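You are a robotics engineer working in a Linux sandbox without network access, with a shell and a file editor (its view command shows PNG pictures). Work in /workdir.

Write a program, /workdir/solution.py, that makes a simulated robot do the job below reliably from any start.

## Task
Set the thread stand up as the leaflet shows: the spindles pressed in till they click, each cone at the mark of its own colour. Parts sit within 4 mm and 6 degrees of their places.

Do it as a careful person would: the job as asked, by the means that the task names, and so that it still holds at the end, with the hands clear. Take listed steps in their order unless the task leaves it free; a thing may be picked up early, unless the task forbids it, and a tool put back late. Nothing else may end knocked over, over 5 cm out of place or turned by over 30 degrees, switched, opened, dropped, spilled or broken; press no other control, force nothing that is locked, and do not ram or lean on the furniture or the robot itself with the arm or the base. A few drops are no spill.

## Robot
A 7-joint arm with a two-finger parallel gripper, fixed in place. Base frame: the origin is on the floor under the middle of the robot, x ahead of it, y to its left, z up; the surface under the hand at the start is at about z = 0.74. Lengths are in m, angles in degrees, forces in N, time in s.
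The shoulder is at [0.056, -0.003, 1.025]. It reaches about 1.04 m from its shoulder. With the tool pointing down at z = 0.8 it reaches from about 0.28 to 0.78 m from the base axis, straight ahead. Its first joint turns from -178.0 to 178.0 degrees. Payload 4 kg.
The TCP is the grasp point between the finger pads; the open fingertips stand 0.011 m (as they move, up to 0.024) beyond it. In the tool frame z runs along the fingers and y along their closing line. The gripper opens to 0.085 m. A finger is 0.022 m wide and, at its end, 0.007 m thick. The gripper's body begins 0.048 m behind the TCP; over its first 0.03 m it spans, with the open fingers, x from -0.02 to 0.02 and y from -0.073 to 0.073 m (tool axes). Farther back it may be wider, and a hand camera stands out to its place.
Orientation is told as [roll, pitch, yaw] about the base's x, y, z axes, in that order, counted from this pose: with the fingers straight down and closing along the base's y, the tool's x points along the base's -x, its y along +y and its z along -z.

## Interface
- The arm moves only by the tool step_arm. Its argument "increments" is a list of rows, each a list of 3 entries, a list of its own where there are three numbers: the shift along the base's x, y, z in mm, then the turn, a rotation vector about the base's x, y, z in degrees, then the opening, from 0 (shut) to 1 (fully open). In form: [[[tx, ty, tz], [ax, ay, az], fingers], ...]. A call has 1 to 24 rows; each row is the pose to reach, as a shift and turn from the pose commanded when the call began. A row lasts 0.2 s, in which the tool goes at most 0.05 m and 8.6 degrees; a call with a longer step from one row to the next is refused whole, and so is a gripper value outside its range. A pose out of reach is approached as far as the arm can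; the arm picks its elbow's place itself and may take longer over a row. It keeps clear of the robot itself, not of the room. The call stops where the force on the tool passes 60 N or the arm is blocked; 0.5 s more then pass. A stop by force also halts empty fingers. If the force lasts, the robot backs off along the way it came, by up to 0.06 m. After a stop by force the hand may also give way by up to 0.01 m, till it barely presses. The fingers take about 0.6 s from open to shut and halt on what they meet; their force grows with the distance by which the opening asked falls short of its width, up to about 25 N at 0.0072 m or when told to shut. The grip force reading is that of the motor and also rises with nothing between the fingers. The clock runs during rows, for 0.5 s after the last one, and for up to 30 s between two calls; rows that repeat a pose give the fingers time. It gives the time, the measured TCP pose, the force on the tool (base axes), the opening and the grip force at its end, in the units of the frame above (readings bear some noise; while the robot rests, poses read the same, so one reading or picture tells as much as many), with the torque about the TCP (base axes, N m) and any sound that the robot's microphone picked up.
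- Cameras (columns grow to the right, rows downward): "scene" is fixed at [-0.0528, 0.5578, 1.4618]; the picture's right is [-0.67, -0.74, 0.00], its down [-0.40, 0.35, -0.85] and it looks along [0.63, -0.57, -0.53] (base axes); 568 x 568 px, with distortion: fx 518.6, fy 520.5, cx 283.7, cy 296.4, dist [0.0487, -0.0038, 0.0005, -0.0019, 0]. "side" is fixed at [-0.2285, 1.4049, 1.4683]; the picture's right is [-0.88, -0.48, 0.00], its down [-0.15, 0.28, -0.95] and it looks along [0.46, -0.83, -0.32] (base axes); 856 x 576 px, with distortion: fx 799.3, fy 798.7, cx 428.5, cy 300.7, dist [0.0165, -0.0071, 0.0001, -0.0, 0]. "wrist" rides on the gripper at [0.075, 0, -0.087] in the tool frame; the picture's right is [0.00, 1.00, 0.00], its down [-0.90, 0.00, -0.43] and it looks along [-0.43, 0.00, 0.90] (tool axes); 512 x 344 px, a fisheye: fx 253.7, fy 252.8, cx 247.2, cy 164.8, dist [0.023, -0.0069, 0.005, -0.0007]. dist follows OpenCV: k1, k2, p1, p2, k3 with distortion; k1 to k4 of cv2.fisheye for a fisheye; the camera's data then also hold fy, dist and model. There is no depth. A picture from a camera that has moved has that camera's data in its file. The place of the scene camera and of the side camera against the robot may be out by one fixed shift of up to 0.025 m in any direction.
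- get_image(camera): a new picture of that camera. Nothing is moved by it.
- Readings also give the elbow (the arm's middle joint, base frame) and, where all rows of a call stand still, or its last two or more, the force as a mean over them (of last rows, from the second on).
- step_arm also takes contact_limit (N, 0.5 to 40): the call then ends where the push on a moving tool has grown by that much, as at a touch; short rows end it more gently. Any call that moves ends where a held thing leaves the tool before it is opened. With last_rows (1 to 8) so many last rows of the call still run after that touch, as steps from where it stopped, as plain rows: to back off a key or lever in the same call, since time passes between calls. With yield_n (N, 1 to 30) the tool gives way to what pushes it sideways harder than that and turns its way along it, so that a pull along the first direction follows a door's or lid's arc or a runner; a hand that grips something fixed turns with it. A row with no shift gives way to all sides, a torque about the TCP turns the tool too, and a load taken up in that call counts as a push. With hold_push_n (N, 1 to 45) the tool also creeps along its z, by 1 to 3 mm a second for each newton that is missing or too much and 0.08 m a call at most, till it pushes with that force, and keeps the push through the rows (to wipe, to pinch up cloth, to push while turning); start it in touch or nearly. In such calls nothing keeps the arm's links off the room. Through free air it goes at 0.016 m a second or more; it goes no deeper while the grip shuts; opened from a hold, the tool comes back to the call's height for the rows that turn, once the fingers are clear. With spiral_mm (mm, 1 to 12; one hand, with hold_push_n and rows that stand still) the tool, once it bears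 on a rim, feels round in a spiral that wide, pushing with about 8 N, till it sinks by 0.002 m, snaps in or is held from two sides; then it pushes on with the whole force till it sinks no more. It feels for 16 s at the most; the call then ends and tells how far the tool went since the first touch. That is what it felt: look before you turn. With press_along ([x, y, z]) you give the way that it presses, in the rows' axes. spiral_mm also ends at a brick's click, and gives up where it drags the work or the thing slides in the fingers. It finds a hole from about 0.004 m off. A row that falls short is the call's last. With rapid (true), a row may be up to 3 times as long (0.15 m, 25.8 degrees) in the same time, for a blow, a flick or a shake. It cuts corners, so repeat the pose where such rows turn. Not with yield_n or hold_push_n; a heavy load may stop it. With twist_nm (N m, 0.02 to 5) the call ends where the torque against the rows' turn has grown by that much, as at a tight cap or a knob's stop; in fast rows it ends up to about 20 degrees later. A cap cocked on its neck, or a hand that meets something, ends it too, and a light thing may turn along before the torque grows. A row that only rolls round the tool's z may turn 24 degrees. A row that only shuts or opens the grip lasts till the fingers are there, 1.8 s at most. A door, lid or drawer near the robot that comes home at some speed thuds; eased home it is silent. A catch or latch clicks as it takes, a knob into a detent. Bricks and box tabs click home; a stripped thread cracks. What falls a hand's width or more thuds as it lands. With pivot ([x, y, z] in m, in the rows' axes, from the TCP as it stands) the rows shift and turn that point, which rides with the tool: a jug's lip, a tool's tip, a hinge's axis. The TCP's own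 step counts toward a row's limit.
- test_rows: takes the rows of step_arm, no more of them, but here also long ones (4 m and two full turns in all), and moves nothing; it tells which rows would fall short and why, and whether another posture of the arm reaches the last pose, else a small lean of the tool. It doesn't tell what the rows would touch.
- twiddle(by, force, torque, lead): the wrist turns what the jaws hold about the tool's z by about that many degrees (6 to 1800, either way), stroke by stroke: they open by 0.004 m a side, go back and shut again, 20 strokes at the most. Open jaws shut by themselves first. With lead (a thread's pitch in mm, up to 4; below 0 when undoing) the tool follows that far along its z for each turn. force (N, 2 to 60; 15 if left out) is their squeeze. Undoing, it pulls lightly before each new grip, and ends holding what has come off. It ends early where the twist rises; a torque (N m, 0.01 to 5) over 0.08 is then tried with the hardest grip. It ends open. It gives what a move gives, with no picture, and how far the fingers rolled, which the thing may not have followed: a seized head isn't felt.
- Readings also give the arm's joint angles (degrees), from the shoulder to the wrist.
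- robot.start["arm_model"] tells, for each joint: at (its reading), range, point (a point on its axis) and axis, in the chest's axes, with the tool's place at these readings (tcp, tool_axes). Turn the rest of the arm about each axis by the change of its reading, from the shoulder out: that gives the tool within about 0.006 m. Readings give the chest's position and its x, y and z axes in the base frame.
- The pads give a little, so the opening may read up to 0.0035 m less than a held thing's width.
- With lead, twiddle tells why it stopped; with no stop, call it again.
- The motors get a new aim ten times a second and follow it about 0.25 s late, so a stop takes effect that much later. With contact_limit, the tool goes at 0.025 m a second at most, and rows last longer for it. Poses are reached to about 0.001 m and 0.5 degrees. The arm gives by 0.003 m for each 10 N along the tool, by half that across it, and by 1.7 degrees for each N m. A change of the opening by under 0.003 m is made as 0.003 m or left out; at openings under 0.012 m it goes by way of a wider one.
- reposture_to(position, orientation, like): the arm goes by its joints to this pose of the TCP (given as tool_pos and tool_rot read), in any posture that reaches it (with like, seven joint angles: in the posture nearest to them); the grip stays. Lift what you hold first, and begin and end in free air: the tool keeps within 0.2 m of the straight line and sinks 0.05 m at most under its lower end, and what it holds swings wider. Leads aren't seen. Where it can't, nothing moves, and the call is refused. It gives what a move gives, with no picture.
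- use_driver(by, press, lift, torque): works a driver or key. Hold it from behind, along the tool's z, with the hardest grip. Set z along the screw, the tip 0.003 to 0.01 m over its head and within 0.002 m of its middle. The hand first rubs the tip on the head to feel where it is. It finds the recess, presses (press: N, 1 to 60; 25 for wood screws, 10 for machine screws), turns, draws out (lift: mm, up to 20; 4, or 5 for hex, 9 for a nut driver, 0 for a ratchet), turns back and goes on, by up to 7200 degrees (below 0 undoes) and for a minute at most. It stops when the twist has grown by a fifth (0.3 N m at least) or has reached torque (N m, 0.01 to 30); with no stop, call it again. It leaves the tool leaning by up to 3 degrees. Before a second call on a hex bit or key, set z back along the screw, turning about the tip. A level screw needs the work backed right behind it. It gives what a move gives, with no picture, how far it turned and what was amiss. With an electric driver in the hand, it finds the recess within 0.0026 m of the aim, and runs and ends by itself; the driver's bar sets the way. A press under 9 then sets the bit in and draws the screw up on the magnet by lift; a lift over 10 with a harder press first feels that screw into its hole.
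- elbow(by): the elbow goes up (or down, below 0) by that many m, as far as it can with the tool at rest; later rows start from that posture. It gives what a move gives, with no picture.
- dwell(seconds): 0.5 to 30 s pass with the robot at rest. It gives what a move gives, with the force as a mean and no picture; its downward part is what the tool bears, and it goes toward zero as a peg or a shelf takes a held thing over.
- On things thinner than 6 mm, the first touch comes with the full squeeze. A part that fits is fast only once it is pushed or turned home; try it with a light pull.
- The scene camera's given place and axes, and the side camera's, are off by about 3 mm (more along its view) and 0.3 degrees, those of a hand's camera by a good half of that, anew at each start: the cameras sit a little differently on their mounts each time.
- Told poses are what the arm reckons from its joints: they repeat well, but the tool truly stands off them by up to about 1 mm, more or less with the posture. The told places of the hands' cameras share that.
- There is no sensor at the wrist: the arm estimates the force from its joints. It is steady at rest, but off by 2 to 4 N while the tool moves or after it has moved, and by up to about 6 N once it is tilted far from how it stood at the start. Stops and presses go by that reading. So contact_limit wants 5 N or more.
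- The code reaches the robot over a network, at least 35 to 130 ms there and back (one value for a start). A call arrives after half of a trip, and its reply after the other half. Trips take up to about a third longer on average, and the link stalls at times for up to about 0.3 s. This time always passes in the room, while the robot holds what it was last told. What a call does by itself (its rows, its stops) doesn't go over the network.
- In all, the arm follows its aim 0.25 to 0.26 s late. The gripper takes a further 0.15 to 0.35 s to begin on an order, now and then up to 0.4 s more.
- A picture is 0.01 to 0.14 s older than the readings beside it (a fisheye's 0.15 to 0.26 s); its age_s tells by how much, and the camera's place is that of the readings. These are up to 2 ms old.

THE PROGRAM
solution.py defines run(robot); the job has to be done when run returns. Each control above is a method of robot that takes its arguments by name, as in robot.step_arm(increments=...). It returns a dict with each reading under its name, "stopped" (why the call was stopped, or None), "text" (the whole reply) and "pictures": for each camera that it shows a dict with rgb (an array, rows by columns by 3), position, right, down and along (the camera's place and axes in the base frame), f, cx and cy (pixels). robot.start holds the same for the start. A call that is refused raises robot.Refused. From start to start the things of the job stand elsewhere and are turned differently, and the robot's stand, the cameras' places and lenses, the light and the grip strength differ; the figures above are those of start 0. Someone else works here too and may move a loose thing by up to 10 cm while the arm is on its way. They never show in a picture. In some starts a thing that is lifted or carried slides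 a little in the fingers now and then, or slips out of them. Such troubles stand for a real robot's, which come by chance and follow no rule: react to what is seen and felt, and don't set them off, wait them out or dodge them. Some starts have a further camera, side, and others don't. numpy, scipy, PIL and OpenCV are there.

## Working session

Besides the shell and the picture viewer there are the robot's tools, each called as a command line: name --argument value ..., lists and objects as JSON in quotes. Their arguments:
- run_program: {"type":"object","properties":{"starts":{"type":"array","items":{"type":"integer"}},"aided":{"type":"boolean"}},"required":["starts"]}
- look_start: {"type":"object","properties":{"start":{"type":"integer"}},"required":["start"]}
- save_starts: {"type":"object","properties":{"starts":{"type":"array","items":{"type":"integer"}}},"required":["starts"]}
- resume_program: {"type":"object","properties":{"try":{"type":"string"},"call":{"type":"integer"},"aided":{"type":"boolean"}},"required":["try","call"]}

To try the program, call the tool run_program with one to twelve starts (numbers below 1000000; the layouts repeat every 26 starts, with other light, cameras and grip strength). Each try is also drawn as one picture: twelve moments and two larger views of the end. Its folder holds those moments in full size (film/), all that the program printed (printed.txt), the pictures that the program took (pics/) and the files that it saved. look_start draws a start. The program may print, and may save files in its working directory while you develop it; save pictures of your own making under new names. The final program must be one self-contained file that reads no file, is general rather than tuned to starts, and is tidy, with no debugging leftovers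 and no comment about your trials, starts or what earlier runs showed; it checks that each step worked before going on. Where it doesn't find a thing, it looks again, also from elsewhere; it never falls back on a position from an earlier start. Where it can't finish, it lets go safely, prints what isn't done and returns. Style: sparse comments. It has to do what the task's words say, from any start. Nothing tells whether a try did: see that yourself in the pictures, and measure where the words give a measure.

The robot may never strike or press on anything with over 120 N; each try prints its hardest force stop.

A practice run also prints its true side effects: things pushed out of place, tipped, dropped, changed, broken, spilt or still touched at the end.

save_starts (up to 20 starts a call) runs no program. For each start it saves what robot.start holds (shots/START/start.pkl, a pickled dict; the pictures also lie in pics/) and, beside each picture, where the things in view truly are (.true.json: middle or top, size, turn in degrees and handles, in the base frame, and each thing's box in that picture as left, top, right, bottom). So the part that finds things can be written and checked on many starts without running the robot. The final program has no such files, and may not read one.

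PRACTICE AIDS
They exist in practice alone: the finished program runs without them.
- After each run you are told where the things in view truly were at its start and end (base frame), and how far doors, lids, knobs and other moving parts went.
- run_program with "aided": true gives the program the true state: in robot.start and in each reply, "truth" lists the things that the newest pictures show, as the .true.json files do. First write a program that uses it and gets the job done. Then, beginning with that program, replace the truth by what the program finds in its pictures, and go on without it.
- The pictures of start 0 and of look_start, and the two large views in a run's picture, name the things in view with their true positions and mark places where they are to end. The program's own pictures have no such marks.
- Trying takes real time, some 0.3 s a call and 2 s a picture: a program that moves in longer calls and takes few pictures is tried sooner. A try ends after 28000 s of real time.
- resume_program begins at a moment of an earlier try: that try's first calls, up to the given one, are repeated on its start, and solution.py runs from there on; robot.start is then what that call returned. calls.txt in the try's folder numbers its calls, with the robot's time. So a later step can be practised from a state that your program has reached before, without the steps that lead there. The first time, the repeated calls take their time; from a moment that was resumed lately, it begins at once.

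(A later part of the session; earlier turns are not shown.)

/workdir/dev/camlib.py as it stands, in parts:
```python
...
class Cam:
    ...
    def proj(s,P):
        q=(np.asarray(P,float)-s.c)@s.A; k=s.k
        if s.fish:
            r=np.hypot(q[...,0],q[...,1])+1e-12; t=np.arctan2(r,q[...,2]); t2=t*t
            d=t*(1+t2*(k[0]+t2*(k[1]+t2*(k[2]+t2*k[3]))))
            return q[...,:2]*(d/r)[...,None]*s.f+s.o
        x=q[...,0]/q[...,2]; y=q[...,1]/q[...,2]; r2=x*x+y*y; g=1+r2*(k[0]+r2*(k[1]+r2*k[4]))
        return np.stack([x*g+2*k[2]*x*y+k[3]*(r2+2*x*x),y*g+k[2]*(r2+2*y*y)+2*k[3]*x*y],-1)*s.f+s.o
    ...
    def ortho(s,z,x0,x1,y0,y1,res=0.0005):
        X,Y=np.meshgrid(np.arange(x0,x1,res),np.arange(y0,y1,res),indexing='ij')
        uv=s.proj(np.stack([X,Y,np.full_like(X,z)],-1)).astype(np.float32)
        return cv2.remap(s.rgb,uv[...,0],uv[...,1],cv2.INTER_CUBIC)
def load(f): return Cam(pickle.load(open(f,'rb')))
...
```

View /workdir/v/a.png

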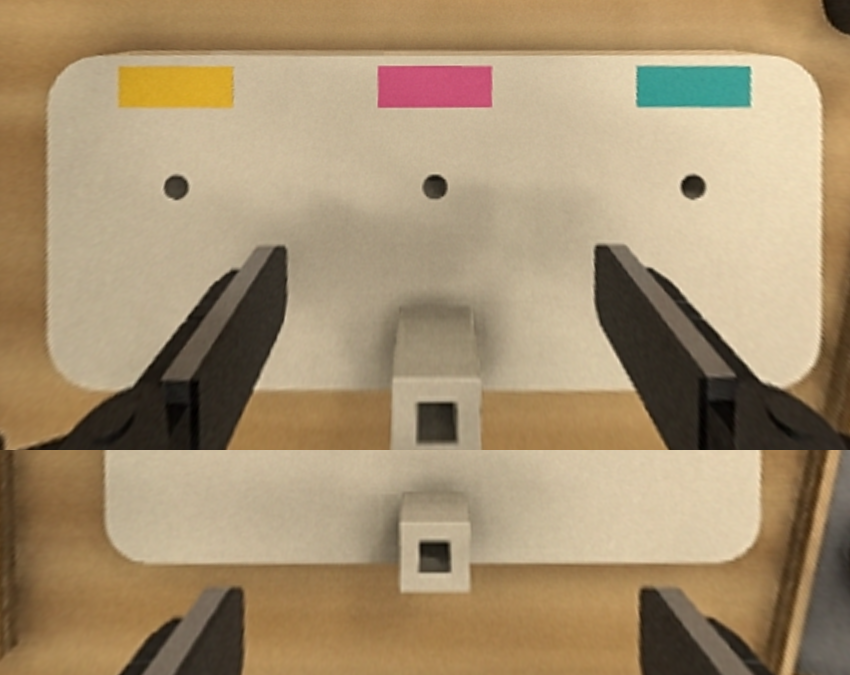

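```bash
cd /workdir; cat > dev/base0.py <<'E'
import numpy as np, cv2, pickle, time
from scipy.spatial.transform import Rotation as Rot
R0=np.diag([-1.,1,-1])
def rpy(r): return Rot.from_euler('xyz',r,degrees=True).as_matrix()@R0
def f1(v,k=1): return ','.join(f'{x*k:.1f}' for x in v)
class Arm:
    def __init__(s,robot):
        s.r=robot; s.last=robot.start; s.g=min(1,s.last['finger_gap']/0.085); s.n=0; s.cp=s.p; s.cR=s.R
    @property
    def p(s): return np.array(s.last['tool_pos'],float)
    @property
    def R(s): return rpy(s.last['tool_rot'])
    def go(s,p=None,R=None,g=None,step=0.045,hold=1,n=1,**kw):
        p=s.cp if p is None else np.array(p,float); R=s.cR if R is None else R
        if g is not None: s.g=g
        d=p-s.cp; w=Rot.from_matrix(R@s.cR.T).as_rotvec(degrees=True)
        n=int(max(n,np.ceil(np.linalg.norm(d)/step),np.ceil(np.linalg.norm(w)/8.4)))
        if n+hold>24:
            k=20/n
            s.go(s.cp+d*k,Rot.from_rotvec(w*k,degrees=True).as_matrix()@s.cR,step=step*1.001,hold=0,**kw)
            return s.go(p,R,step=step,hold=hold,**kw)
        rows=[[list(d*1000*min(1,(i+1)/n)),list(w*min(1,(i+1)/n)),s.g] for i in range(n+hold)]
        s.last=L=s.r.step_arm(increments=rows,**kw)
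        e=s.p-p; ew=Rot.from_matrix(s.R@R.T).as_rotvec(degrees=True)
        extra={k:v for k,v in L.items() if k not in ('stopped','text','clock','tool_pos','tool_rot','ft_force','wrist_torque','finger_gap','grip_force','joint angles','elbow','chest position','chest axes','truth','pictures') and 'joints allow' not in k}
        print('t',L['clock'],'at',f1(s.p,1000),'err',f1(e,1000),f1(ew),'F',f1(L['ft_force']),'gap',L['finger_gap'],L['grip_force'],'J',','.join(f'{x:.0f}' for x in L['joint angles']),L['stopped'] or '',extra or '')
        if L['stopped'] or np.linalg.norm(e)>0.02 or 'hold_push_n' in kw: s.cp,s.cR=s.p,s.R
        else: s.cp,s.cR=p,R
        return s.last
    def pic(s,name,cam='wrist'):
        r=s.r.get_image(camera=cam)
        p=dict(r['pictures'][cam]); p['tool_pos']=s.last['tool_pos']; p['tool_rot']=s.last['tool_rot']; p['truth']=r.get('truth'); p['J']=s.last['joint angles']; p['gap']=s.last['finger_gap']
        pickle.dump(p,open(f'{name}.pkl','wb'))
        cv2.imwrite(f'{name}.png',p['rgb'][...,::-1])
        return r
E
cat dev/base0.py > solution.py; cat >> solution.py <<'E'
def run(robot):
    a=Arm(robot)
    k=0
    def v(p,r):
        nonlocal k
        a.go(p,rpy(r)); a.pic(f'c{k:02d}'); k+=1
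    a.go([0.5,-0.15,1.0],rpy([0,0,0]))
    v([0.62,-0.15,0.92],[0,0,0])
    v([0.62,-0.15,0.83],[0,0,0])
    v([0.62,-0.15,0.83],[0,0,45])
    v([0.62,-0.15,0.83],[0,0,90])
    v([0.62,-0.15,0.83],[0,0,135])
    v([0.62,-0.15,0.83],[0,0,180])
    v([0.62,-0.15,0.92],[0,0,180])
    v([0.62,-0.15,0.83],[0,25,180])
    v([0.62,-0.15,0.83],[0,45,180])
    v([0.62,-0.15,0.83],[0,0,120])
    v([0.62,-0.15,0.83],[0,0,20])
    v([0.62,-0.15,0.83],[0,-25,20])
    v([0.62,-0.15,0.83],[0,-25,0])
    v([0.62,-0.25,0.83],[0,-25,0])
    v([0.62,-0.05,0.83],[0,-25,0])
    v([0.62,-0.15,0.85],[0,-45,0])
    v([0.62,-0.15,0.90],[0,-70,0])
    a.go([0.55,-0.15,0.95],rpy([0,0,0]))
    a.go([0.55,0.0,0.95],rpy([0,0,0]))
    a.go([0.55,0.2,0.95],rpy([0,0,0]))
    a.go([0.55,0.4,0.95],rpy([0,0,0]))
    a.go([0.65,0.4,0.95],rpy([0,-25,30]))
    a.go([0.6,0.0,0.95],rpy([0,-25,0]))
    a.go([0.5,-0.5,0.95],rpy([0,-25,-50]))
    print(robot.test_rows(increments=[[[300,0,0],[0,0,0],1],[[0,0,0],[0,0,90],1],[[0,0,0],[0,0,-90],1]]))
E
```

```text
(no output)
```

run_program --starts '[0,1]'

```text
start 0: the program ran to its end; ended at 54 s after 43 calls; force stops 0; side effects: none; picture: runs/004_start0/film.png
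truly, at the start (base frame, m): guide mast middle [0.652, -0.425, 0.871], turned -89.0 degrees; thread guide middle [0.663, -0.533, 0.758], turned -140.0 degrees; felt pad middle [0.547, 0.269, 0.758], turned -102.0 degrees; cone holder middle [0.644, 0.385, 0.762], turned 13.0 degrees; teal thread cone middle [0.716, 0.152, 0.8], turned -102.0 degrees; felt pad middle [0.53, 0.191, 0.758], turned -102.0 degrees; cone holder middle [0.695, 0.323, 0.762], turned -122.0 degrees; pink thread cone middle [0.699, 0.073, 0.8], turned -102.0 degrees; felt pad middle [0.514, 0.113, 0.758], turned -102.0 degrees; cone holder middle [0.541, 0.038, 0.762], turned -43.0 degrees; yellow thread cone middle [0.733, 0.23, 0.8], turned -102.0 degrees; spool spindle middle [0.492, -0.417, 0.793], turned -89.0 degrees; spool spindle middle [0.493, -0.487, 0.793], turned -89.0 degrees; spool spindle middle [0.495, -0.557, 0.793], turned -89.0 degrees; spindle tray middle [0.593, -0.486, 0.76], turned -89.0 degrees
truly, at the end (base frame, m): guide mast middle [0.652, -0.425, 0.871], turned -89.0 degrees; thread guide middle [0.663, -0.533, 0.758], turned -140.0 degrees; felt pad middle [0.547, 0.269, 0.758], turned -102.0 degrees; cone holder middle [0.644, 0.385, 0.762], turned 13.0 degrees; teal thread cone middle [0.716, 0.152, 0.8], turned -102.0 degrees; felt pad middle [0.53, 0.191, 0.758], turned -102.0 degrees; cone holder middle [0.695, 0.323, 0.762], turned -122.0 degrees; pink thread cone middle [0.699, 0.073, 0.8], turned -102.0 degrees; felt pad middle [0.514, 0.113, 0.758], turned -102.0 degrees; cone holder middle [0.541, 0.038, 0.762], turned -43.0 degrees; yellow thread cone middle [0.733, 0.23, 0.8], turned -102.0 degrees; spool spindle middle [0.492, -0.417, 0.793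], turned -89.0 degrees; spool spindle middle [0.493, -0.487, 0.793], turned -89.0 degrees; spool spindle middle [0.495, -0.557, 0.793], turned -89.0 degrees; spindle tray middle [0.593, -0.486, 0.76], turned -89.0 degrees; thread stand base middle [0.628, -0.15, 0.763], turned -90.0 degrees
0.2,-0.6 0.2,-0.1,0.1 F 0.3,0.7,1.2 gap 0.0851 0.2 J -51,51,-52,102,69,32,-38  
t 19.6 at 619.9,-149.9,830.3 err -0.1,0.1,0.3 -0.1,-0.2,0.0 F 0.3,0.8,0.0 gap 0.0851 0.0 J -62,60,-60,120,138,33,-94  
t 22.6 at 619.9,-149.5,829.8 err -0.1,0.5,-0.2 -0.1,0.0,-0.2 F -0.4,-0.3,0.8 gap 0.0851 0.1 J -40,62,-58,73,52,72,-78  
t 25.9 at 620.0,-149.7,829.7 err 0.0,0.3,-0.3 -0.2,-0.1,0.0 F 0.2,-0.3,0.5 gap 0.0851 0.0 J -33,54,-36,73,33,63,-167  
t 27.5 at 620.2,-150.0,829.8 err 0.2,0.0,-0.2 -0.2,0.2,0.2 F -0.3,0.0,-1.2 gap 0.0851 0.0 J -51,49,-44,97,35,27,-166  
t 29.0 at 619.5,-149.8,830.0 err -0.5,0.2,0.0 -0.2,0.1,0.0 F 0.5,-0.9,-1.0 gap 0.0851 0.1 J -33,40,-20,103,18,16,-176  
t 30.6 at 619.5,-250.2,829.7 err -0.5,-0.2,-0.3 -0.1,0.2,0.1 F 1.2,-0.3,-0.3 gap 0.0851 0.1 J -42,44,-20,94,3,22,-152  
t 32.5 at 620.0,-49.7,830.0 err 0.0,0.3,0.0 -0.1,0.1,-0.0 F 0.2,0.7,-0.4 gap 0.0851 0.0 J -5,36,2,108,-20,12,-155  
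t 34.2 at 620.1,-150.0,850.3 err 0.1,0.0,0.3 0.1,-0.0,-0.0 F 0.3,1.0,-0.9 gap 0.0851 0.1 J -48,43,-34,120,-6,-19,-143  
t 35.7 at 620.1,-150.6,900.5 err 0.1,-0.6,0.5 -0.2,-0.1,0.0 F 0.8,0.7,-0.5 gap 0.0851 0.0 J -62,58,-46,132,14,-54,-140  
t 38.9 at 549.8,-149.4,950.6 err -0.2,0.6,0.6 0.1,0.1,-0.2 F -1.2,0.0,-0.4 gap 0.0851 0.1 J -18,32,-2,81,1,67,-164  
t 40.5 at 549.5,0.4,950.2 err -0.5,0.4,0.2 0.1,0.1,-0.2 F -0.4,-0.4,1.1 gap 0.0851 0.0 J 10,29,15,86,-8,66,-173  
t 43.0 at 550.4,199.5,949.7 err 0.4,-0.5,-0.3 0.1,0.1,-0.2 F 0.7,0.3,0.3 gap 0.0851 0.1 J 51,42,56,78,-35,77,-175  
t 45.9 at 548.7,333.5,950.4 err -1.3,-66.5,0.4 0.0,0.0,0.4 F 0.5,0.2,-0.8 gap 0.0851 0.0 J 62,76,114,62,-88,117,-175  {'out of reach, approached as far as the arm can': 'row 4 (row 4: joint 6, 7 at its end (1 is at the shoulder); short by 0.026 m and 0.0 degrees)'}
t 47.9 at 650.5,400.1,950.1 err 0.5,0.1,0.1 0.1,0.3,-0.1 F -0.6,0.0,0.3 gap 0.0851 0.1 J 66,74,104,68,-94,88,-146  
t 50.6 at 600.6,0.0,949.6 err 0.6,0.0,-0.4 0.3,-0.2,0.1 F -0.5,0.3,-0.3 gap 0.0851 0.0 J 47,68,109,106,-86,90,-117  
t 54.0 at 500.3,-500.3,949.4 err 0.3,-0.3,-0.6 0.2,-0.4,-0.1 F -0.1,0.8,0.4 gap 0.0851 0.0 J -12,69,99,80,-89,85,-135  
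{'stopped': None, 'text': 'would fall short: row 1, 2, 3 (row 1: joint 7 at its end (1 is at the shoulder); short by 0.105 m and 0.0 degrees; another posture of the arm reaches the last pose)', 'would fall short': 'row 1, 2, 3 (row 1: joint 7 at its end (1 is at the shoulder); short by 0.105 m and 0.0 degrees; another posture of the arm reaches the last pose)', 'pictures': {}}

start 1: the program ran to its end; ended at 53 s after 43 calls; force stops 0; side effects: none; picture: runs/004_start1/film.png
truly, at the start (base frame, m): guide mast middle [0.66, -0.434, 0.871], turned -94.0 degrees; thread guide middle [0.568, -0.488, 0.758], turned -94.0 degrees; felt pad middle [0.547, 0.269, 0.758], turned -102.0 degrees; cone holder middle [0.683, 0.322, 0.762], turned -142.0 degrees; teal thread cone middle [0.719, 0.201, 0.8], turned -13.0 degrees; felt pad middle [0.53, 0.191, 0.758], turned -102.0 degrees; cone holder middle [0.636, 0.202, 0.768], turned 127.0 degrees; pink thread cone middle [0.69, 0.089, 0.8], turned 61.0 degrees; felt pad middle [0.514, 0.113, 0.758], turned -102.0 degrees; cone holder middle [0.506, 0.008, 0.762], turned 15.0 degrees; yellow thread cone middle [0.792, 0.294, 0.794], turned -17.0 degrees; spool spindle middle [0.501, -0.414, 0.793], turned -94.0 degrees; spool spindle middle [0.497, -0.484, 0.793], turned -94.0 degrees; spool spindle middle [0.493, -0.554, 0.793], turned -94.0 degrees; thread stand base middle [0.628, -0.15, 0.763], turned -90.0 degrees
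truly, at the end (base frame, m): guide mast middle [0.66, -0.434, 0.871], turned -94.0 degrees; thread guide middle [0.568, -0.488, 0.758], turned -94.0 degrees; felt pad middle [0.547, 0.269, 0.758], turned -102.0 degrees; cone holder middle [0.683, 0.322, 0.762], turned -142.0 degrees; teal thread cone middle [0.719, 0.201, 0.8], turned -13.0 degrees; felt pad middle [0.53, 0.191, 0.758], turned -102.0 degrees; cone holder middle [0.636, 0.202, 0.768], turned 127.0 degrees; pink thread cone middle [0.69, 0.089, 0.8], turned 61.0 degrees; felt pad middle [0.514, 0.113, 0.758], turned -102.0 degrees; cone holder middle [0.506, 0.008, 0.762], turned 15.0 degrees; yellow thread cone middle [0.792, 0.294, 0.794], turned -17.0 degrees; spool spindle middle [0.501, -0.414, 0.793], turned -94.0 degrees; spool spindle middle [0.497, -0.484, 0.793], turned -94.0 degrees; spool spindle middle [0.493, -0.554, 0.793], turned -94.0 degrees; spindle tray middle [0.597, -0.49, 0.76], turned -94.0 degrees; thread stand base middle [0.628, -0.15, 0.763], turned -90.0 degrees
7,830.0 err 0.4,0.3,0.0 -0.2,-0.1,0.2 F 0.3,0.3,0.7 gap 0.0853 0.0 J -40,43,-32,103,43,19,-18  
t 18.4 at 619.9,-149.5,829.7 err -0.1,0.5,-0.3 0.0,0.2,-0.1 F -0.2,-0.3,1.7 gap 0.0853 0.0 J -26,40,-3,121,34,-27,-13  
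t 21.1 at 620.1,-149.8,830.7 err 0.1,0.2,0.7 0.0,0.0,0.1 F -1.3,0.1,0.0 gap 0.0853 0.0 J -17,48,-4,74,4,58,-47  
t 24.4 at 620.3,-150.1,829.9 err 0.3,-0.1,-0.1 0.1,-0.1,0.0 F -0.7,2.2,1.8 gap 0.0853 0.2 J -4,49,21,74,-18,60,-132  
t 25.9 at 619.7,-149.8,830.7 err -0.3,0.2,0.7 0.1,0.2,-0.1 F -0.3,0.9,0.3 gap 0.0853 0.0 J -25,40,-1,98,-37,28,-105  
t 27.4 at 619.8,-149.9,830.0 err -0.2,0.1,0.0 0.1,-0.0,0.0 F -1.2,0.4,1.9 gap 0.0853 0.0 J -14,38,8,104,-42,20,-122  
t 29.1 at 619.9,-250.1,829.8 err -0.1,-0.1,-0.2 0.2,0.0,0.2 F -0.8,1.1,1.4 gap 0.0853 0.0 J -25,42,8,95,-41,28,-115  
t 30.9 at 620.0,-49.2,830.3 err 0.0,0.8,0.3 0.1,0.0,0.1 F -1.8,-0.2,0.3 gap 0.0853 0.0 J 2,36,12,108,-44,15,-133  
t 32.9 at 620.1,-150.1,850.1 err 0.1,-0.1,0.1 0.1,0.3,0.1 F -0.4,0.9,0.4 gap 0.0853 0.1 J -54,46,-43,119,-24,-20,-123  
t 34.4 at 620.4,-150.1,900.7 err 0.4,-0.1,0.7 0.1,-0.1,0.1 F 1.1,1.5,1.5 gap 0.0853 0.1 J -68,66,-58,132,6,-52,-125  
t 37.7 at 549.8,-149.5,950.4 err -0.2,0.5,0.4 -0.1,0.0,-0.1 F -0.9,0.0,0.3 gap 0.0853 0.0 J -9,32,13,81,-7,68,-157  
t 39.3 at 550.3,0.6,950.4 err 0.3,0.6,0.4 -0.2,0.0,0.0 F -1.1,0.7,0.5 gap 0.0853 0.1 J 11,30,17,86,-9,66,-172  
t 41.8 at 550.4,199.4,950.1 err 0.4,-0.6,0.1 -0.1,0.0,-0.1 F -1.8,0.1,0.2 gap 0.0853 0.0 J 52,42,56,78,-35,77,-176  
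t 44.0 at 549.6,332.4,949.2 err -0.4,-67.6,-0.8 -0.1,0.0,-0.1 F 0.5,1.0,0.3 gap 0.0853 0.1 J 62,76,114,62,-88,117,-176  {'out of reach, approached as far as the arm can': 'row 4 (row 4: joint 6, 7 at its end (1 is at the shoulder); short by 0.027 m and 0.0 degrees)'}
t 46.6 at 649.3,400.5,949.9 err -0.7,0.5,-0.1 -0.1,-0.2,0.0 F 0.6,-0.5,1.9 gap 0.0853 0.1 J 66,74,104,68,-93,87,-146  
t 49.1 at 599.7,0.3,950.2 err -0.3,0.3,0.2 0.3,-0.1,0.3 F 0.2,1.7,0.3 gap 0.0853 0.1 J 47,68,109,106,-86,90,-116  
t 52.5 at 499.8,-500.0,949.7 err -0.2,0.0,-0.3 0.0,0.0,0.5 F -1.5,0.1,0.7 gap 0.0853 0.0 J -12,69,99,80,-88,85,-135  
{'stopped': None, 'text': 'would fall short: row 1, 2, 3 (row 1: joint 7 at its end (1 is at the shoulder); short by 0.104 m and 0.0 degrees; another posture of the arm reaches the last pose)', 'would fall short': 'row 1, 2, 3 (row 1: joint 7 at its end (1 is at the shoulder); short by 0.104 m and 0.0 degrees; another posture of the arm reaches the last pose)', 'pictures': {}}
```

```bash
cd /workdir; ls runs; cat runs/*4_start0/printed.txt | cut -c1-900
```

```text
003_start0
004_start0
004_start1
t 2.3 at 500.2,-149.7,999.7 err 0.2,0.3,-0.3 0.0,0.0,0.0 F -0.3,0.1,0.4 gap 0.0851 0.0 J -22,24,-5,85,2,71,-163  
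t 3.9 at 620.2,-149.8,919.5 err 0.2,0.2,-0.5 0.0,0.0,0.0 F 0.4,-0.4,-0.4 gap 0.0851 0.0 J -16,43,-3,67,2,70,-166  
t 5.5 at 620.1,-149.8,829.5 err 0.1,0.2,-0.5 0.0,0.0,0.0 F -0.8,0.5,-0.8 gap 0.0851 0.0 J -15,48,-0,74,0,58,-165  
t 7.6 at 619.6,-150.1,829.6 err -0.4,-0.1,-0.4 0.0,0.0,0.1 F 0.1,1.2,-0.6 gap 0.0851 0.0 J -21,49,-12,74,10,58,-127  
t 9.7 at 619.8,-150.2,830.0 err -0.2,-0.2,0.0 -0.0,0.1,0.3 F 0.5,1.1,0.3 gap 0.0851 0.0 J -27,51,-23,73,20,60,-88  
t 11.8 at 619.8,-150.3,830.1 err -0.2,-0.3,0.1 -0.3,0.0,-0.1 F -0.4,-0.3,1.2 gap 0.0851 0.1 J -31,53,-33,73,30,63,-50  
t 13.9 at 619.9,-150.5,829.2 err -0.1,-0.5,-0.8 -0.1,0.2,-0.1 F -1.4,-1.7,-0.6 gap 0.0851 0.0 J -35,56,-43,72,39,66,-10  
t 15.4 at 619.4,-149.8,920.4 err -0.6,0.2,0.4 -0.1,0.0,-0.1 F -0.6,0.2,0.0 gap 0.0851 0.0 J -35,50,-45,66,34,76,-7  
t 17.2 at 619.9,-150.2,829.4 err -0.1,-0.2,-0.6 0.2,-0.1,0.1 F 0.3,0.7,1.2 gap 0.0851 0.2 J -51,51,-52,102,69,32,-38  
t 19.6 at 619.9,-149.9,830.3 err -0.1,0.1,0.3 -0.1,-0.2,0.0 F 0.3,0.8,0.0 gap 0.0851 0.0 J -62,60,-60,120,138,33,-94  
t 22.6 at 619.9,-149.5,829.8 err -0.1,0.5,-0.2 -0.1,0.0,-0.2 F -0.4,-0.3,0.8 gap 0.0851 0.1 J -40,62,-58,73,52,72,-78  
t 25.9 at 620.0,-149.7,829.7 err 0.0,0.3,-0.3 -0.2,-0.1,0.0 F 0.2,-0.3,0.5 gap 0.0851 0.0 J -33,54,-36,73,33,63,-167  
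t 27.5 at 620.2,-150.0,829.8 err 0.2,0.0,-0.2 -0.2,0.2,0.2 F -0.3,0.0,-1.2 gap 0.0851 0.0 J -51,49,-44,97,35,27,-166  
t 29.0 at 619.5,-149.8,830.0 err -0.5,0.2,0.0 -0.2,0.1,0.0 F 0.5,-0.9,-1.0 gap 0.0851 0.1 J -33,40,-20,103,18,16,-176  
t 30.6 at 619.5,-250.2,829.7 err -0.5,-0.2,-0.3 -0.1,0.2,0.1 F 1.2,-0.3,-0.3 gap 0.0851 0.1 J -42,44,-20,94,3,22,-152  
t 32.5 at 620.0,-49.7,830.0 err 0.0,0.3,0.0 -0.1,0.1,-0.0 F 0.2,0.7,-0.4 gap 0.0851 0.0 J -5,36,2,108,-20,12,-155  
t 34.2 at 620.1,-150.0,850.3 err 0.1,0.0,0.3 0.1,-0.0,-0.0 F 0.3,1.0,-0.9 gap 0.0851 0.1 J -48,43,-34,120,-6,-19,-143  
t 35.7 at 620.1,-150.6,900.5 err 0.1,-0.6,0.5 -0.2,-0.1,0.0 F 0.8,0.7,-0.5 gap 0.0851 0.0 J -62,58,-46,132,14,-54,-140  
t 38.9 at 549.8,-149.4,950.6 err -0.2,0.6,0.6 0.1,0.1,-0.2 F -1.2,0.0,-0.4 gap 0.0851 0.1 J -18,32,-2,81,1,67,-164  
t 40.5 at 549.5,0.4,950.2 err -0.5,0.4,0.2 0.1,0.1,-0.2 F -0.4,-0.4,1.1 gap 0.0851 0.0 J 10,29,15,86,-8,66,-173  
t 43.0 at 550.4,199.5,949.7 err 0.4,-0.5,-0.3 0.1,0.1,-0.2 F 0.7,0.3,0.3 gap 0.0851 0.1 J 51,42,56,78,-35,77,-175  
t 45.9 at 548.7,333.5,950.4 err -1.3,-66.5,0.4 0.0,0.0,0.4 F 0.5,0.2,-0.8 gap 0.0851 0.0 J 62,76,114,62,-88,117,-175  {'out of reach, approached as far as the arm can': 'row 4 (row 4: joint 6, 7 at its end (1 is at the shoulder); short by 0.026 m and 0.0 degrees)'}
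t 47.9 at 650.5,400.1,950.1 err 0.5,0.1,0.1 0.1,0.3,-0.1 F -0.6,0.0,0.3 gap 0.0851 0.1 J 66,74,104,68,-94,88,-146  
t 50.6 at 600.6,0.0,949.6 err 0.6,0.0,-0.4 0.3,-0.2,0.1 F -0.5,0.3,-0.3 gap 0.0851 0.0 J 47,68,109,106,-86,90,-117  
t 54.0 at 500.3,-500.3,949.4 err 0.3,-0.3,-0.6 0.2,-0.4,-0.1 F -0.1,0.8,0.4 gap 0.0851 0.0 J -12,69,99,80,-89,85,-135  
{'stopped': None, 'text': 'would fall short: row 1, 2, 3 (row 1: joint 7 at its end (1 is at the shoulder); short by 0.105 m and 0.0 degrees; another posture of the arm reaches the last pose)', 'would fall short': 'row 1, 2, 3 (row 1: joint 7 at its end (1 is at the shoulder); short by 0.105 m and 0.0 degrees; another posture of the arm reaches the last pose)', 'pictures': {}}
```

```bash
cd /workdir; cat > dev/m2.py <<'E'
import sys; sys.path.insert(0,'dev')
from camlib import *
from base0 import rpy
from scipy.optimize import least_squares
import copy,glob
np.set_printoptions(precision=2,suppress=True,linewidth=150)
def feat(c,P,kind):
    hx,hy={'hole':(0.011,0.011),'mark':(0.016,0.03),'sock':(0.011,0.011)}[kind]
    P=P.copy(); res=0.0004
    for it in range(3):
        u=c.proj(P+np.array([[a*hx,b*hy,0] for a in(-1,1) for b in (-1,1)]))
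        if u.min()<2 or u[:,0].max()>510 or u[:,1].max()>342: return None
        o=c.ortho(P[2],P[0]-hx,P[0]+hx+1e-6,P[1]-hy,P[1]+hy+1e-6,res).astype(float)
        if kind=='mark':
            bg=np.median(np.vstack([o[:,0],o[:,-1]]),0); q=o/bg; q/=q.mean(2,keepdims=True); g=np.linalg.norm(q-1,axis=2)
            cen=np.median(q[q.shape[0]//2-5:q.shape[0]//2+5,q.shape[1]//2-20:q.shape[1]//2+20].reshape(-1,3),0)-1
            g=(q-1)@cen/(cen@cen); w=np.clip((g-0.5)*3+0.5,0,1)
            w[np.linalg.norm(q-1-g[...,None]*cen,axis=2)>0.2]=0
        else:
            g=o.mean(2); hi=np.percentile(g,75); lo=np.percentile(g,6); w=np.clip(((hi-g)/(hi-lo)-0.45)*4+0.5,0,1)
        n,l=cv2.connectedComponents((w>0.02).astype(np.uint8)); 
        if n<2: return None
        k=np.argmax([w[l==i].sum() for i in range(1,n)])+1; w=w*(l==k)
        I,J=np.mgrid[:w.shape[0],:w.shape[1]]
        P[0]+=-hx+res*(w*I).sum()/w.sum(); P[1]+=-hy+res*(w*J).sum()/w.sum()
    A=w.sum()*res*res*1e6
    if w[0].max()+w[-1].max()+w[:,0].max()+w[:,-1].max()>0 and kind!='mark': return None
    ex={'hole':72,'mark':700,'sock':165}[kind]
    if abs(A/ex-1)>0.25: return None
    return c.proj(P),A
def corr(c,x):
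    d=copy.copy(c); d.c=c.c+c.A@x[:3]*1e-3; d.A=c.A@Rot.from_rotvec(x[3:6],degrees=True).as_matrix(); return d
for D in ('runs/004_start0/','runs/004_start1/'):
    fs=sorted(glob.glob(D+'c??.pkl')); cs=[load(f) for f in fs]
    F=np.array([[0.613,-0.25,0.761],[0.613,-0.15,0.761],[0.613,-0.05,0.761],[0.575,-0.25,0.761],[0.575,-0.15,0.761],[0.575,-0.05,0.761],[0.673,-0.15,0.787]]); K=['hole']*3+['mark']*3+['sock']
    x=np.zeros(6)
    for rep in range(3):
        obs=[]
        for i,c in enumerate(cs):
            for j in range(7):
                r=feat(corr(c,x),F[j],K[j])
                if r is not None: obs.append((i,j,r[0],r[1]))
        def res(v,obs=obs):
            cc=[corr(c,v[:6]) for c in cs]; P=v[6:].reshape(-1,3)*1e-3
            return np.concatenate([(cc[i].proj(P[j])-uv)*np.linalg.norm(P[j]-cc[i].c)/0.253 for i,j,uv,_ in obs])
        s=least_squares(res,np.r_[x,F.ravel()*1e3],loss='soft_l1',f_scale=0.3); x=s.x[:6]; F=s.x[6:].reshape(-1,3)*1e-3
    print(D,x,'\n',F*1e3); r=s.fun.reshape(-1,2)
    print([ (k,np.round(np.median([o[3] for o in obs if K[o[1]]==k]),1)) for k in ('hole','mark','sock')])
    for i in range(len(cs)):
        m=[k for k,o in enumerate(obs) if o[0]==i]; print(i,len(m),r[m].mean(0),r[m].std(0),end=' | ' if i%3<2 else '\n')
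    print()
    pickle.dump(x,open(D+'he.pk','wb'))
E
python3 dev/m2.py
```

```text
/workdir/dev/m2.py:15: RuntimeWarning: invalid value encountered in divide
  bg=np.median(np.vstack([o[:,0],o[:,-1]]),0); q=o/bg; q/=q.mean(2,keepdims=True); g=np.linalg.norm(q-1,axis=2)
Traceback (most recent call last):
  File "/workdir/dev/m2.py", line 41, in <module>
    r=feat(corr(c,x),F[j],K[j])
  File "/workdir/dev/m2.py", line 13, in feat
    o=c.ortho(P[2],P[0]-hx,P[0]+hx+1e-6,P[1]-hy,P[1]+hy+1e-6,res).astype(float)
      ~~~~~~~^^^^^^^^^^^^^^^^^^^^^^^^^^^^^^^^^^^^^^^^^^^^^^^^^^^^
  File "/workdir/dev/camlib.py", line 32, in ortho
    X,Y=np.meshgrid(np.arange(x0,x1,res),np.arange(y0,y1,res),indexing='ij')
                    ~~~~~~~~~^^^^^^^^^^^
ValueError: arange: cannot compute length
```

```bash
cd /workdir; sed -i 's/hy+1e-6,res).astype(float)/hy+1e-6,res).astype(float)+1/; s/        I,J=np.mgrid\[:w.shape/        if not w.sum()>5: return None\n        I,J=np.mgrid[:w.shape/' dev/m2.py; python3 dev/m2.py
```

```text
runs/004_start0/ [-3.68  0.18  2.4  -0.24  0.18 -0.2 ] 
 [[ 614.43 -248.91  760.19]
 [ 614.01 -149.25  760.12]
 [ 613.51  -49.53  760.12]
 [ 575.69 -249.17  760.59]
 [ 575.19 -149.51  760.49]
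 [ 574.71  -49.81  760.36]
 [ 673.7  -148.98  786.96]]
[('hole', np.float64(71.6)), ('mark', np.float64(676.1)), ('sock', np.float64(161.8))]
0 7 [-0.01 -0.06] [0.08 0.06] | 1 7 [0.07 0.03] [0.09 0.1 ] | 2 5 [-0.27  0.21] [0.2  0.45]
3 5 [0.08 0.16] [0.1  0.05] | 4 6 [0.03 0.01] [0.08 0.05] | 5 5 [ 0.01 -0.08] [0.04 0.05]
6 7 [-0.02  0.01] [0.15 0.07] | 7 4 [ 0.05 -0.03] [0.02 0.03] | 8 3 [0.08 0.05] [0.07 0.05]
9 7 [-0.03 -0.04] [0.08 0.05] | 10 7 [0.06 0.03] [0.07 0.07] | 11 6 [0.05 0.15] [0.06 0.05]
12 7 [-0.1 -0.1] [0.04 0.09] | 13 5 [ 0.05 -0.09] [0.07 0.08] | 14 5 [ 0.11 -0.31] [0.18 0.03]
15 4 [-0.7  0.4] [0.14 0.24] | 16 1 [0.34 0.01] [0. 0.] | 
runs/004_start1/ [ 0.16 -0.39  4.2   0.23  0.08 -0.19] 
 [[ 614.32 -249.43  760.5 ]
 [ 614.02 -149.98  760.2 ]
 [ 613.72  -50.49  760.01]
 [ 575.68 -249.68  760.98]
 [ 575.3  -150.18  760.67]
 [ 575.04  -50.74  760.42]
 [ 673.59 -149.7   786.88]]
[('hole', np.float64(71.7)), ('mark', np.float64(675.0)), ('sock', np.float64(160.9))]
0 7 [0.26 0.01] [0.21 0.05] | 1 7 [0.17 0.01] [0.07 0.1 ] | 2 5 [-0.04  0.02] [0.09 0.13]
3 5 [-0.04  0.08] [0.12 0.07] | 4 6 [ 0.05 -0.07] [0.14 0.1 ] | 5 5 [-0.08 -0.02] [0.09 0.05]
6 7 [-0.03 -0.09] [0.06 0.03] | 7 3 [0.05 0.04] [0.07 0.1 ] | 8 3 [ 0.33 -0.33] [0.03 0.12]
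9 7 [0.07 0.44] [0.09 0.11] | 10 7 [-0.04 -0.  ] [0.11 0.13] | 11 6 [ 0.04 -0.01] [0.12 0.04]
12 7 [-0.17 -0.26] [0.09 0.09] | 13 6 [-0.11  0.28] [0.04 0.07] | 14 5 [-0.05 -0.18] [0.13 0.08]
15 4 [-0.59  0.12] [0.08 0.07] | 16 1 [-0.34 -1.28] [0. 0.] | 
```

```bash
cd /workdir; cat >> dev/base0.py <<'E'
def Rz(a): return Rot.from_euler('z',a,degrees=True).as_matrix()
def Ry(a): return Rot.from_euler('y',a,degrees=True).as_matrix()
def ik(p,R,sw=0,flip=False):
    S=np.array([0.06,0,1.025]); W=np.array(p)-0.3095*R[:,2]-S; d=np.linalg.norm(W); a,b=0.4208,0.3143
    if d>a+b: return None
    u=W/d; n=np.cross([0,0,1],u); n/=np.linalg.norm(n); up=np.cross(u,n)
    ca=(a*a+d*d-b*b)/(2*a*d); e=ca*u+np.sqrt(1-ca*ca)*(np.cos(np.radians(sw))*up+np.sin(np.radians(sw))*n)
    f=(W-a*e)/b; j1=np.degrees(np.arctan2(e[1],e[0])); j2=np.degrees(np.arccos(e[2])); A=Rz(j1)@Ry(j2); g=A.T@f
    j3=-np.degrees(np.arctan2(g[1],g[0])); j4=np.degrees(np.arccos(g[2])); A=A@Rz(-j3)@Ry(j4); g=A.T@R[:,2]
    s=-1 if flip else 1
    j5=-np.degrees(np.arctan2(s*g[1],s*g[0])); j6=s*np.degrees(np.arccos(g[2])); A=A@Rz(-j5)@Ry(j6); g=A.T@(-R[:,0])
    return np.array([j1,j2,j3,j4,j5,j6,-np.degrees(np.arctan2(g[1],g[0]))])
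def best(p,R,q0):
    c=[]
    for sw in (0,-10,10,-20,20,-30,30):
        for fl in (0,1):
            q=ik(p,R,sw,fl)
            if q is not None and abs(q[4])<150 and abs(q[6])<160: c.append((abs(sw)+0.05*np.abs(q-q0).sum()+(20 if abs(q[5])<12 else 0),q))
    return min(c,key=lambda x:x[0])[1]
def repo(a,p,r):
    q=best(p,rpy(r),np.array(a.last['joint angles']))
    t=a.last['clock']
    a.last=L=a.r.reposture_to(position=list(p),orientation=list(r),like=list(q))
    print('repo',round(L['clock']-t,1),f1(a.p-p,1000),L['tool_rot'],'like',f1(q),'J',f1(L['joint angles']),L['stopped'])
    a.cp=np.array(p,float); a.cR=rpy(r)
E
cat dev/base0.py > solution.py; cat >> solution.py <<'E'
import sys
def run(robot):
    sys.stdout=open('log.txt','w',buffering=1)
    a=Arm(robot)
    Z=np.array([0,0,1.])
    H=[np.array([0.6143,-0.2497,0.760]),np.array([0.614,-0.150,0.760]),np.array([0.6137,-0.0503,0.760])]
    for k,(sp,r0,r1) in enumerate([([0.501,-0.414],[0,0,-10],[0,0,15]),([0.497,-0.484],[0,-20,-20],[0,-20,10]),([0.493,-0.554],[0,-25,-25],[0,-25,20])]):
        print('SPINDLE',k)
        sp=np.array(sp+[0.828])+[-0.0012,-0.0015,0]
        repo(a,sp+0.08*Z,r0)
        a.go(g=0.45); a.pic(f's{k}a')
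        a.go(sp+0.03*Z); a.pic(f's{k}b')
        a.go(sp); a.pic(f's{k}c')
        a.go(g=0); a.pic(f's{k}d')
        a.go(sp+0.07*Z,step=0.02); a.pic(f's{k}e')
        h=H[k]+0.082*Z
        a.go(h+0.10*Z,rpy(r1))
        a.go(h+0.01*Z); a.pic(f's{k}f'); a.pic(f's{k}fs','scene')
        a.go(h-0.02*Z,contact_limit=6); a.pic(f's{k}g')
        a.go(hold_push_n=12,spiral_mm=5,press_along=[0,0,-1],n=3); print(a.last['text']); a.pic(f's{k}h')
        if k==0:
            a.go(hold_push_n=25,press_along=[0,0,-1],n=5)
            a.go(hold_push_n=40,press_along=[0,0,-1],n=5)
        a.go(g=0.4); a.go(a.cp+0.06*Z); a.pic(f's{k}i')
        a.go(H[k]+0.125*Z,rpy([0,0,r1[2]]),g=0,hold=4); a.pic(f's{k}j')
        for lim in (8,10,10,10,10):
            a.go(a.cp-(0.035 if lim==8 else 0.006)*Z,contact_limit=lim,step=0.002)
        a.go(a.cp+0.06*Z); a.pic(f's{k}k')
        a.go(a.cp+0.04*Z)
    for k,(pd,r0,r1) in enumerate([([0.514,0.113],[0,0,45],[0,0,15]),([0.530,0.191],[0,-25,60],[0,-25,10])]):
        print('PAD',k)
        p=np.array(pd+[0.772])
        repo(a,p+0.15*Z,r0)
        a.go(p+0.05*Z,g=0.8); a.pic(f'p{k}a')
        a.go(p); a.pic(f'p{k}b')
        a.go(g=0.5); a.pic(f'p{k}c')
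        a.go(p+0.12*Z,step=0.02); a.pic(f'p{k}d')
        off=np.array([0,0,0.])
        a.go(H[k]+0.13*Z,rpy(r1))
        a.go(H[k]+0.105*Z); a.pic(f'p{k}e')
        a.go(H[k]+0.07*Z,contact_limit=6); a.pic(f'p{k}f')
        if a.last['stopped']:
            a.go(hold_push_n=8,spiral_mm=5,press_along=[0,0,-1],n=3); print(a.last['text'])
        a.go([a.cp[0],a.cp[1],0.775],contact_limit=6); a.pic(f'p{k}g')
        a.go(g=0.75); a.pic(f'p{k}h'); a.go(a.cp+0.13*Z); a.pic(f'p{k}i')
    a.pic('end','scene')
E
```

```text
(no output)
```

run_program --starts '[1]'

```text
start 1: the program ran to its end; ended at 192 s after 140 calls; force stops 0; side effects: none; picture: runs/005_start1/film.png
truly, at the start (base frame, m): guide mast middle [0.66, -0.434, 0.871], turned -94.0 degrees; thread guide middle [0.568, -0.488, 0.758], turned -94.0 degrees; felt pad middle [0.547, 0.269, 0.758], turned -102.0 degrees; cone holder middle [0.683, 0.322, 0.762], turned -142.0 degrees; teal thread cone middle [0.719, 0.201, 0.8], turned -13.0 degrees; felt pad middle [0.53, 0.191, 0.758], turned -102.0 degrees; cone holder middle [0.636, 0.202, 0.768], turned 127.0 degrees; pink thread cone middle [0.69, 0.089, 0.8], turned 61.0 degrees; felt pad middle [0.514, 0.113, 0.758], turned -102.0 degrees; cone holder middle [0.506, 0.008, 0.762], turned 15.0 degrees; yellow thread cone middle [0.792, 0.294, 0.794], turned -17.0 degrees; spool spindle middle [0.501, -0.414, 0.793], turned -94.0 degrees; spool spindle middle [0.497, -0.484, 0.793], turned -94.0 degrees; spool spindle middle [0.493, -0.554, 0.793], turned -94.0 degrees; thread stand base middle [0.628, -0.15, 0.763], turned -90.0 degrees
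truly, at the end (base frame, m): guide mast middle [0.66, -0.434, 0.871], turned -93.0 degrees; thread guide middle [0.568, -0.489, 0.758], turned -93.0 degrees; felt pad middle [0.547, 0.27, 0.758], turned -102.0 degrees; cone holder middle [0.683, 0.322, 0.762], turned -142.0 degrees; teal thread cone middle [0.719, 0.201, 0.8], turned -13.0 degrees; felt pad middle [0.613, -0.15, 0.763], turned -157.0 degrees; cone holder middle [0.636, 0.202, 0.768], turned 127.0 degrees; pink thread cone middle [0.69, 0.089, 0.8], turned 61.0 degrees; felt pad middle [0.514, 0.113, 0.758], turned -99.0 degrees; cone holder middle [0.506, 0.008, 0.762], turned 15.0 degrees; yellow thread cone middle [0.792, 0.294, 0.794], turned -17.0 degrees; spool spindle middle [0.613, -0.25, 0.793], turned -66.0 degrees; spool spindle middle [0.613, -0.15, 0.793], turned -66.0 degrees; spool spindle middle [0.613, -0.05, 0.793], turned -60.0 degrees; thread stand base middle [0.627, -0.15, 0.763], turned -90.0 degrees; leaflet middle [0.876, -0.15, 0.873], turned -90.0 degrees
```

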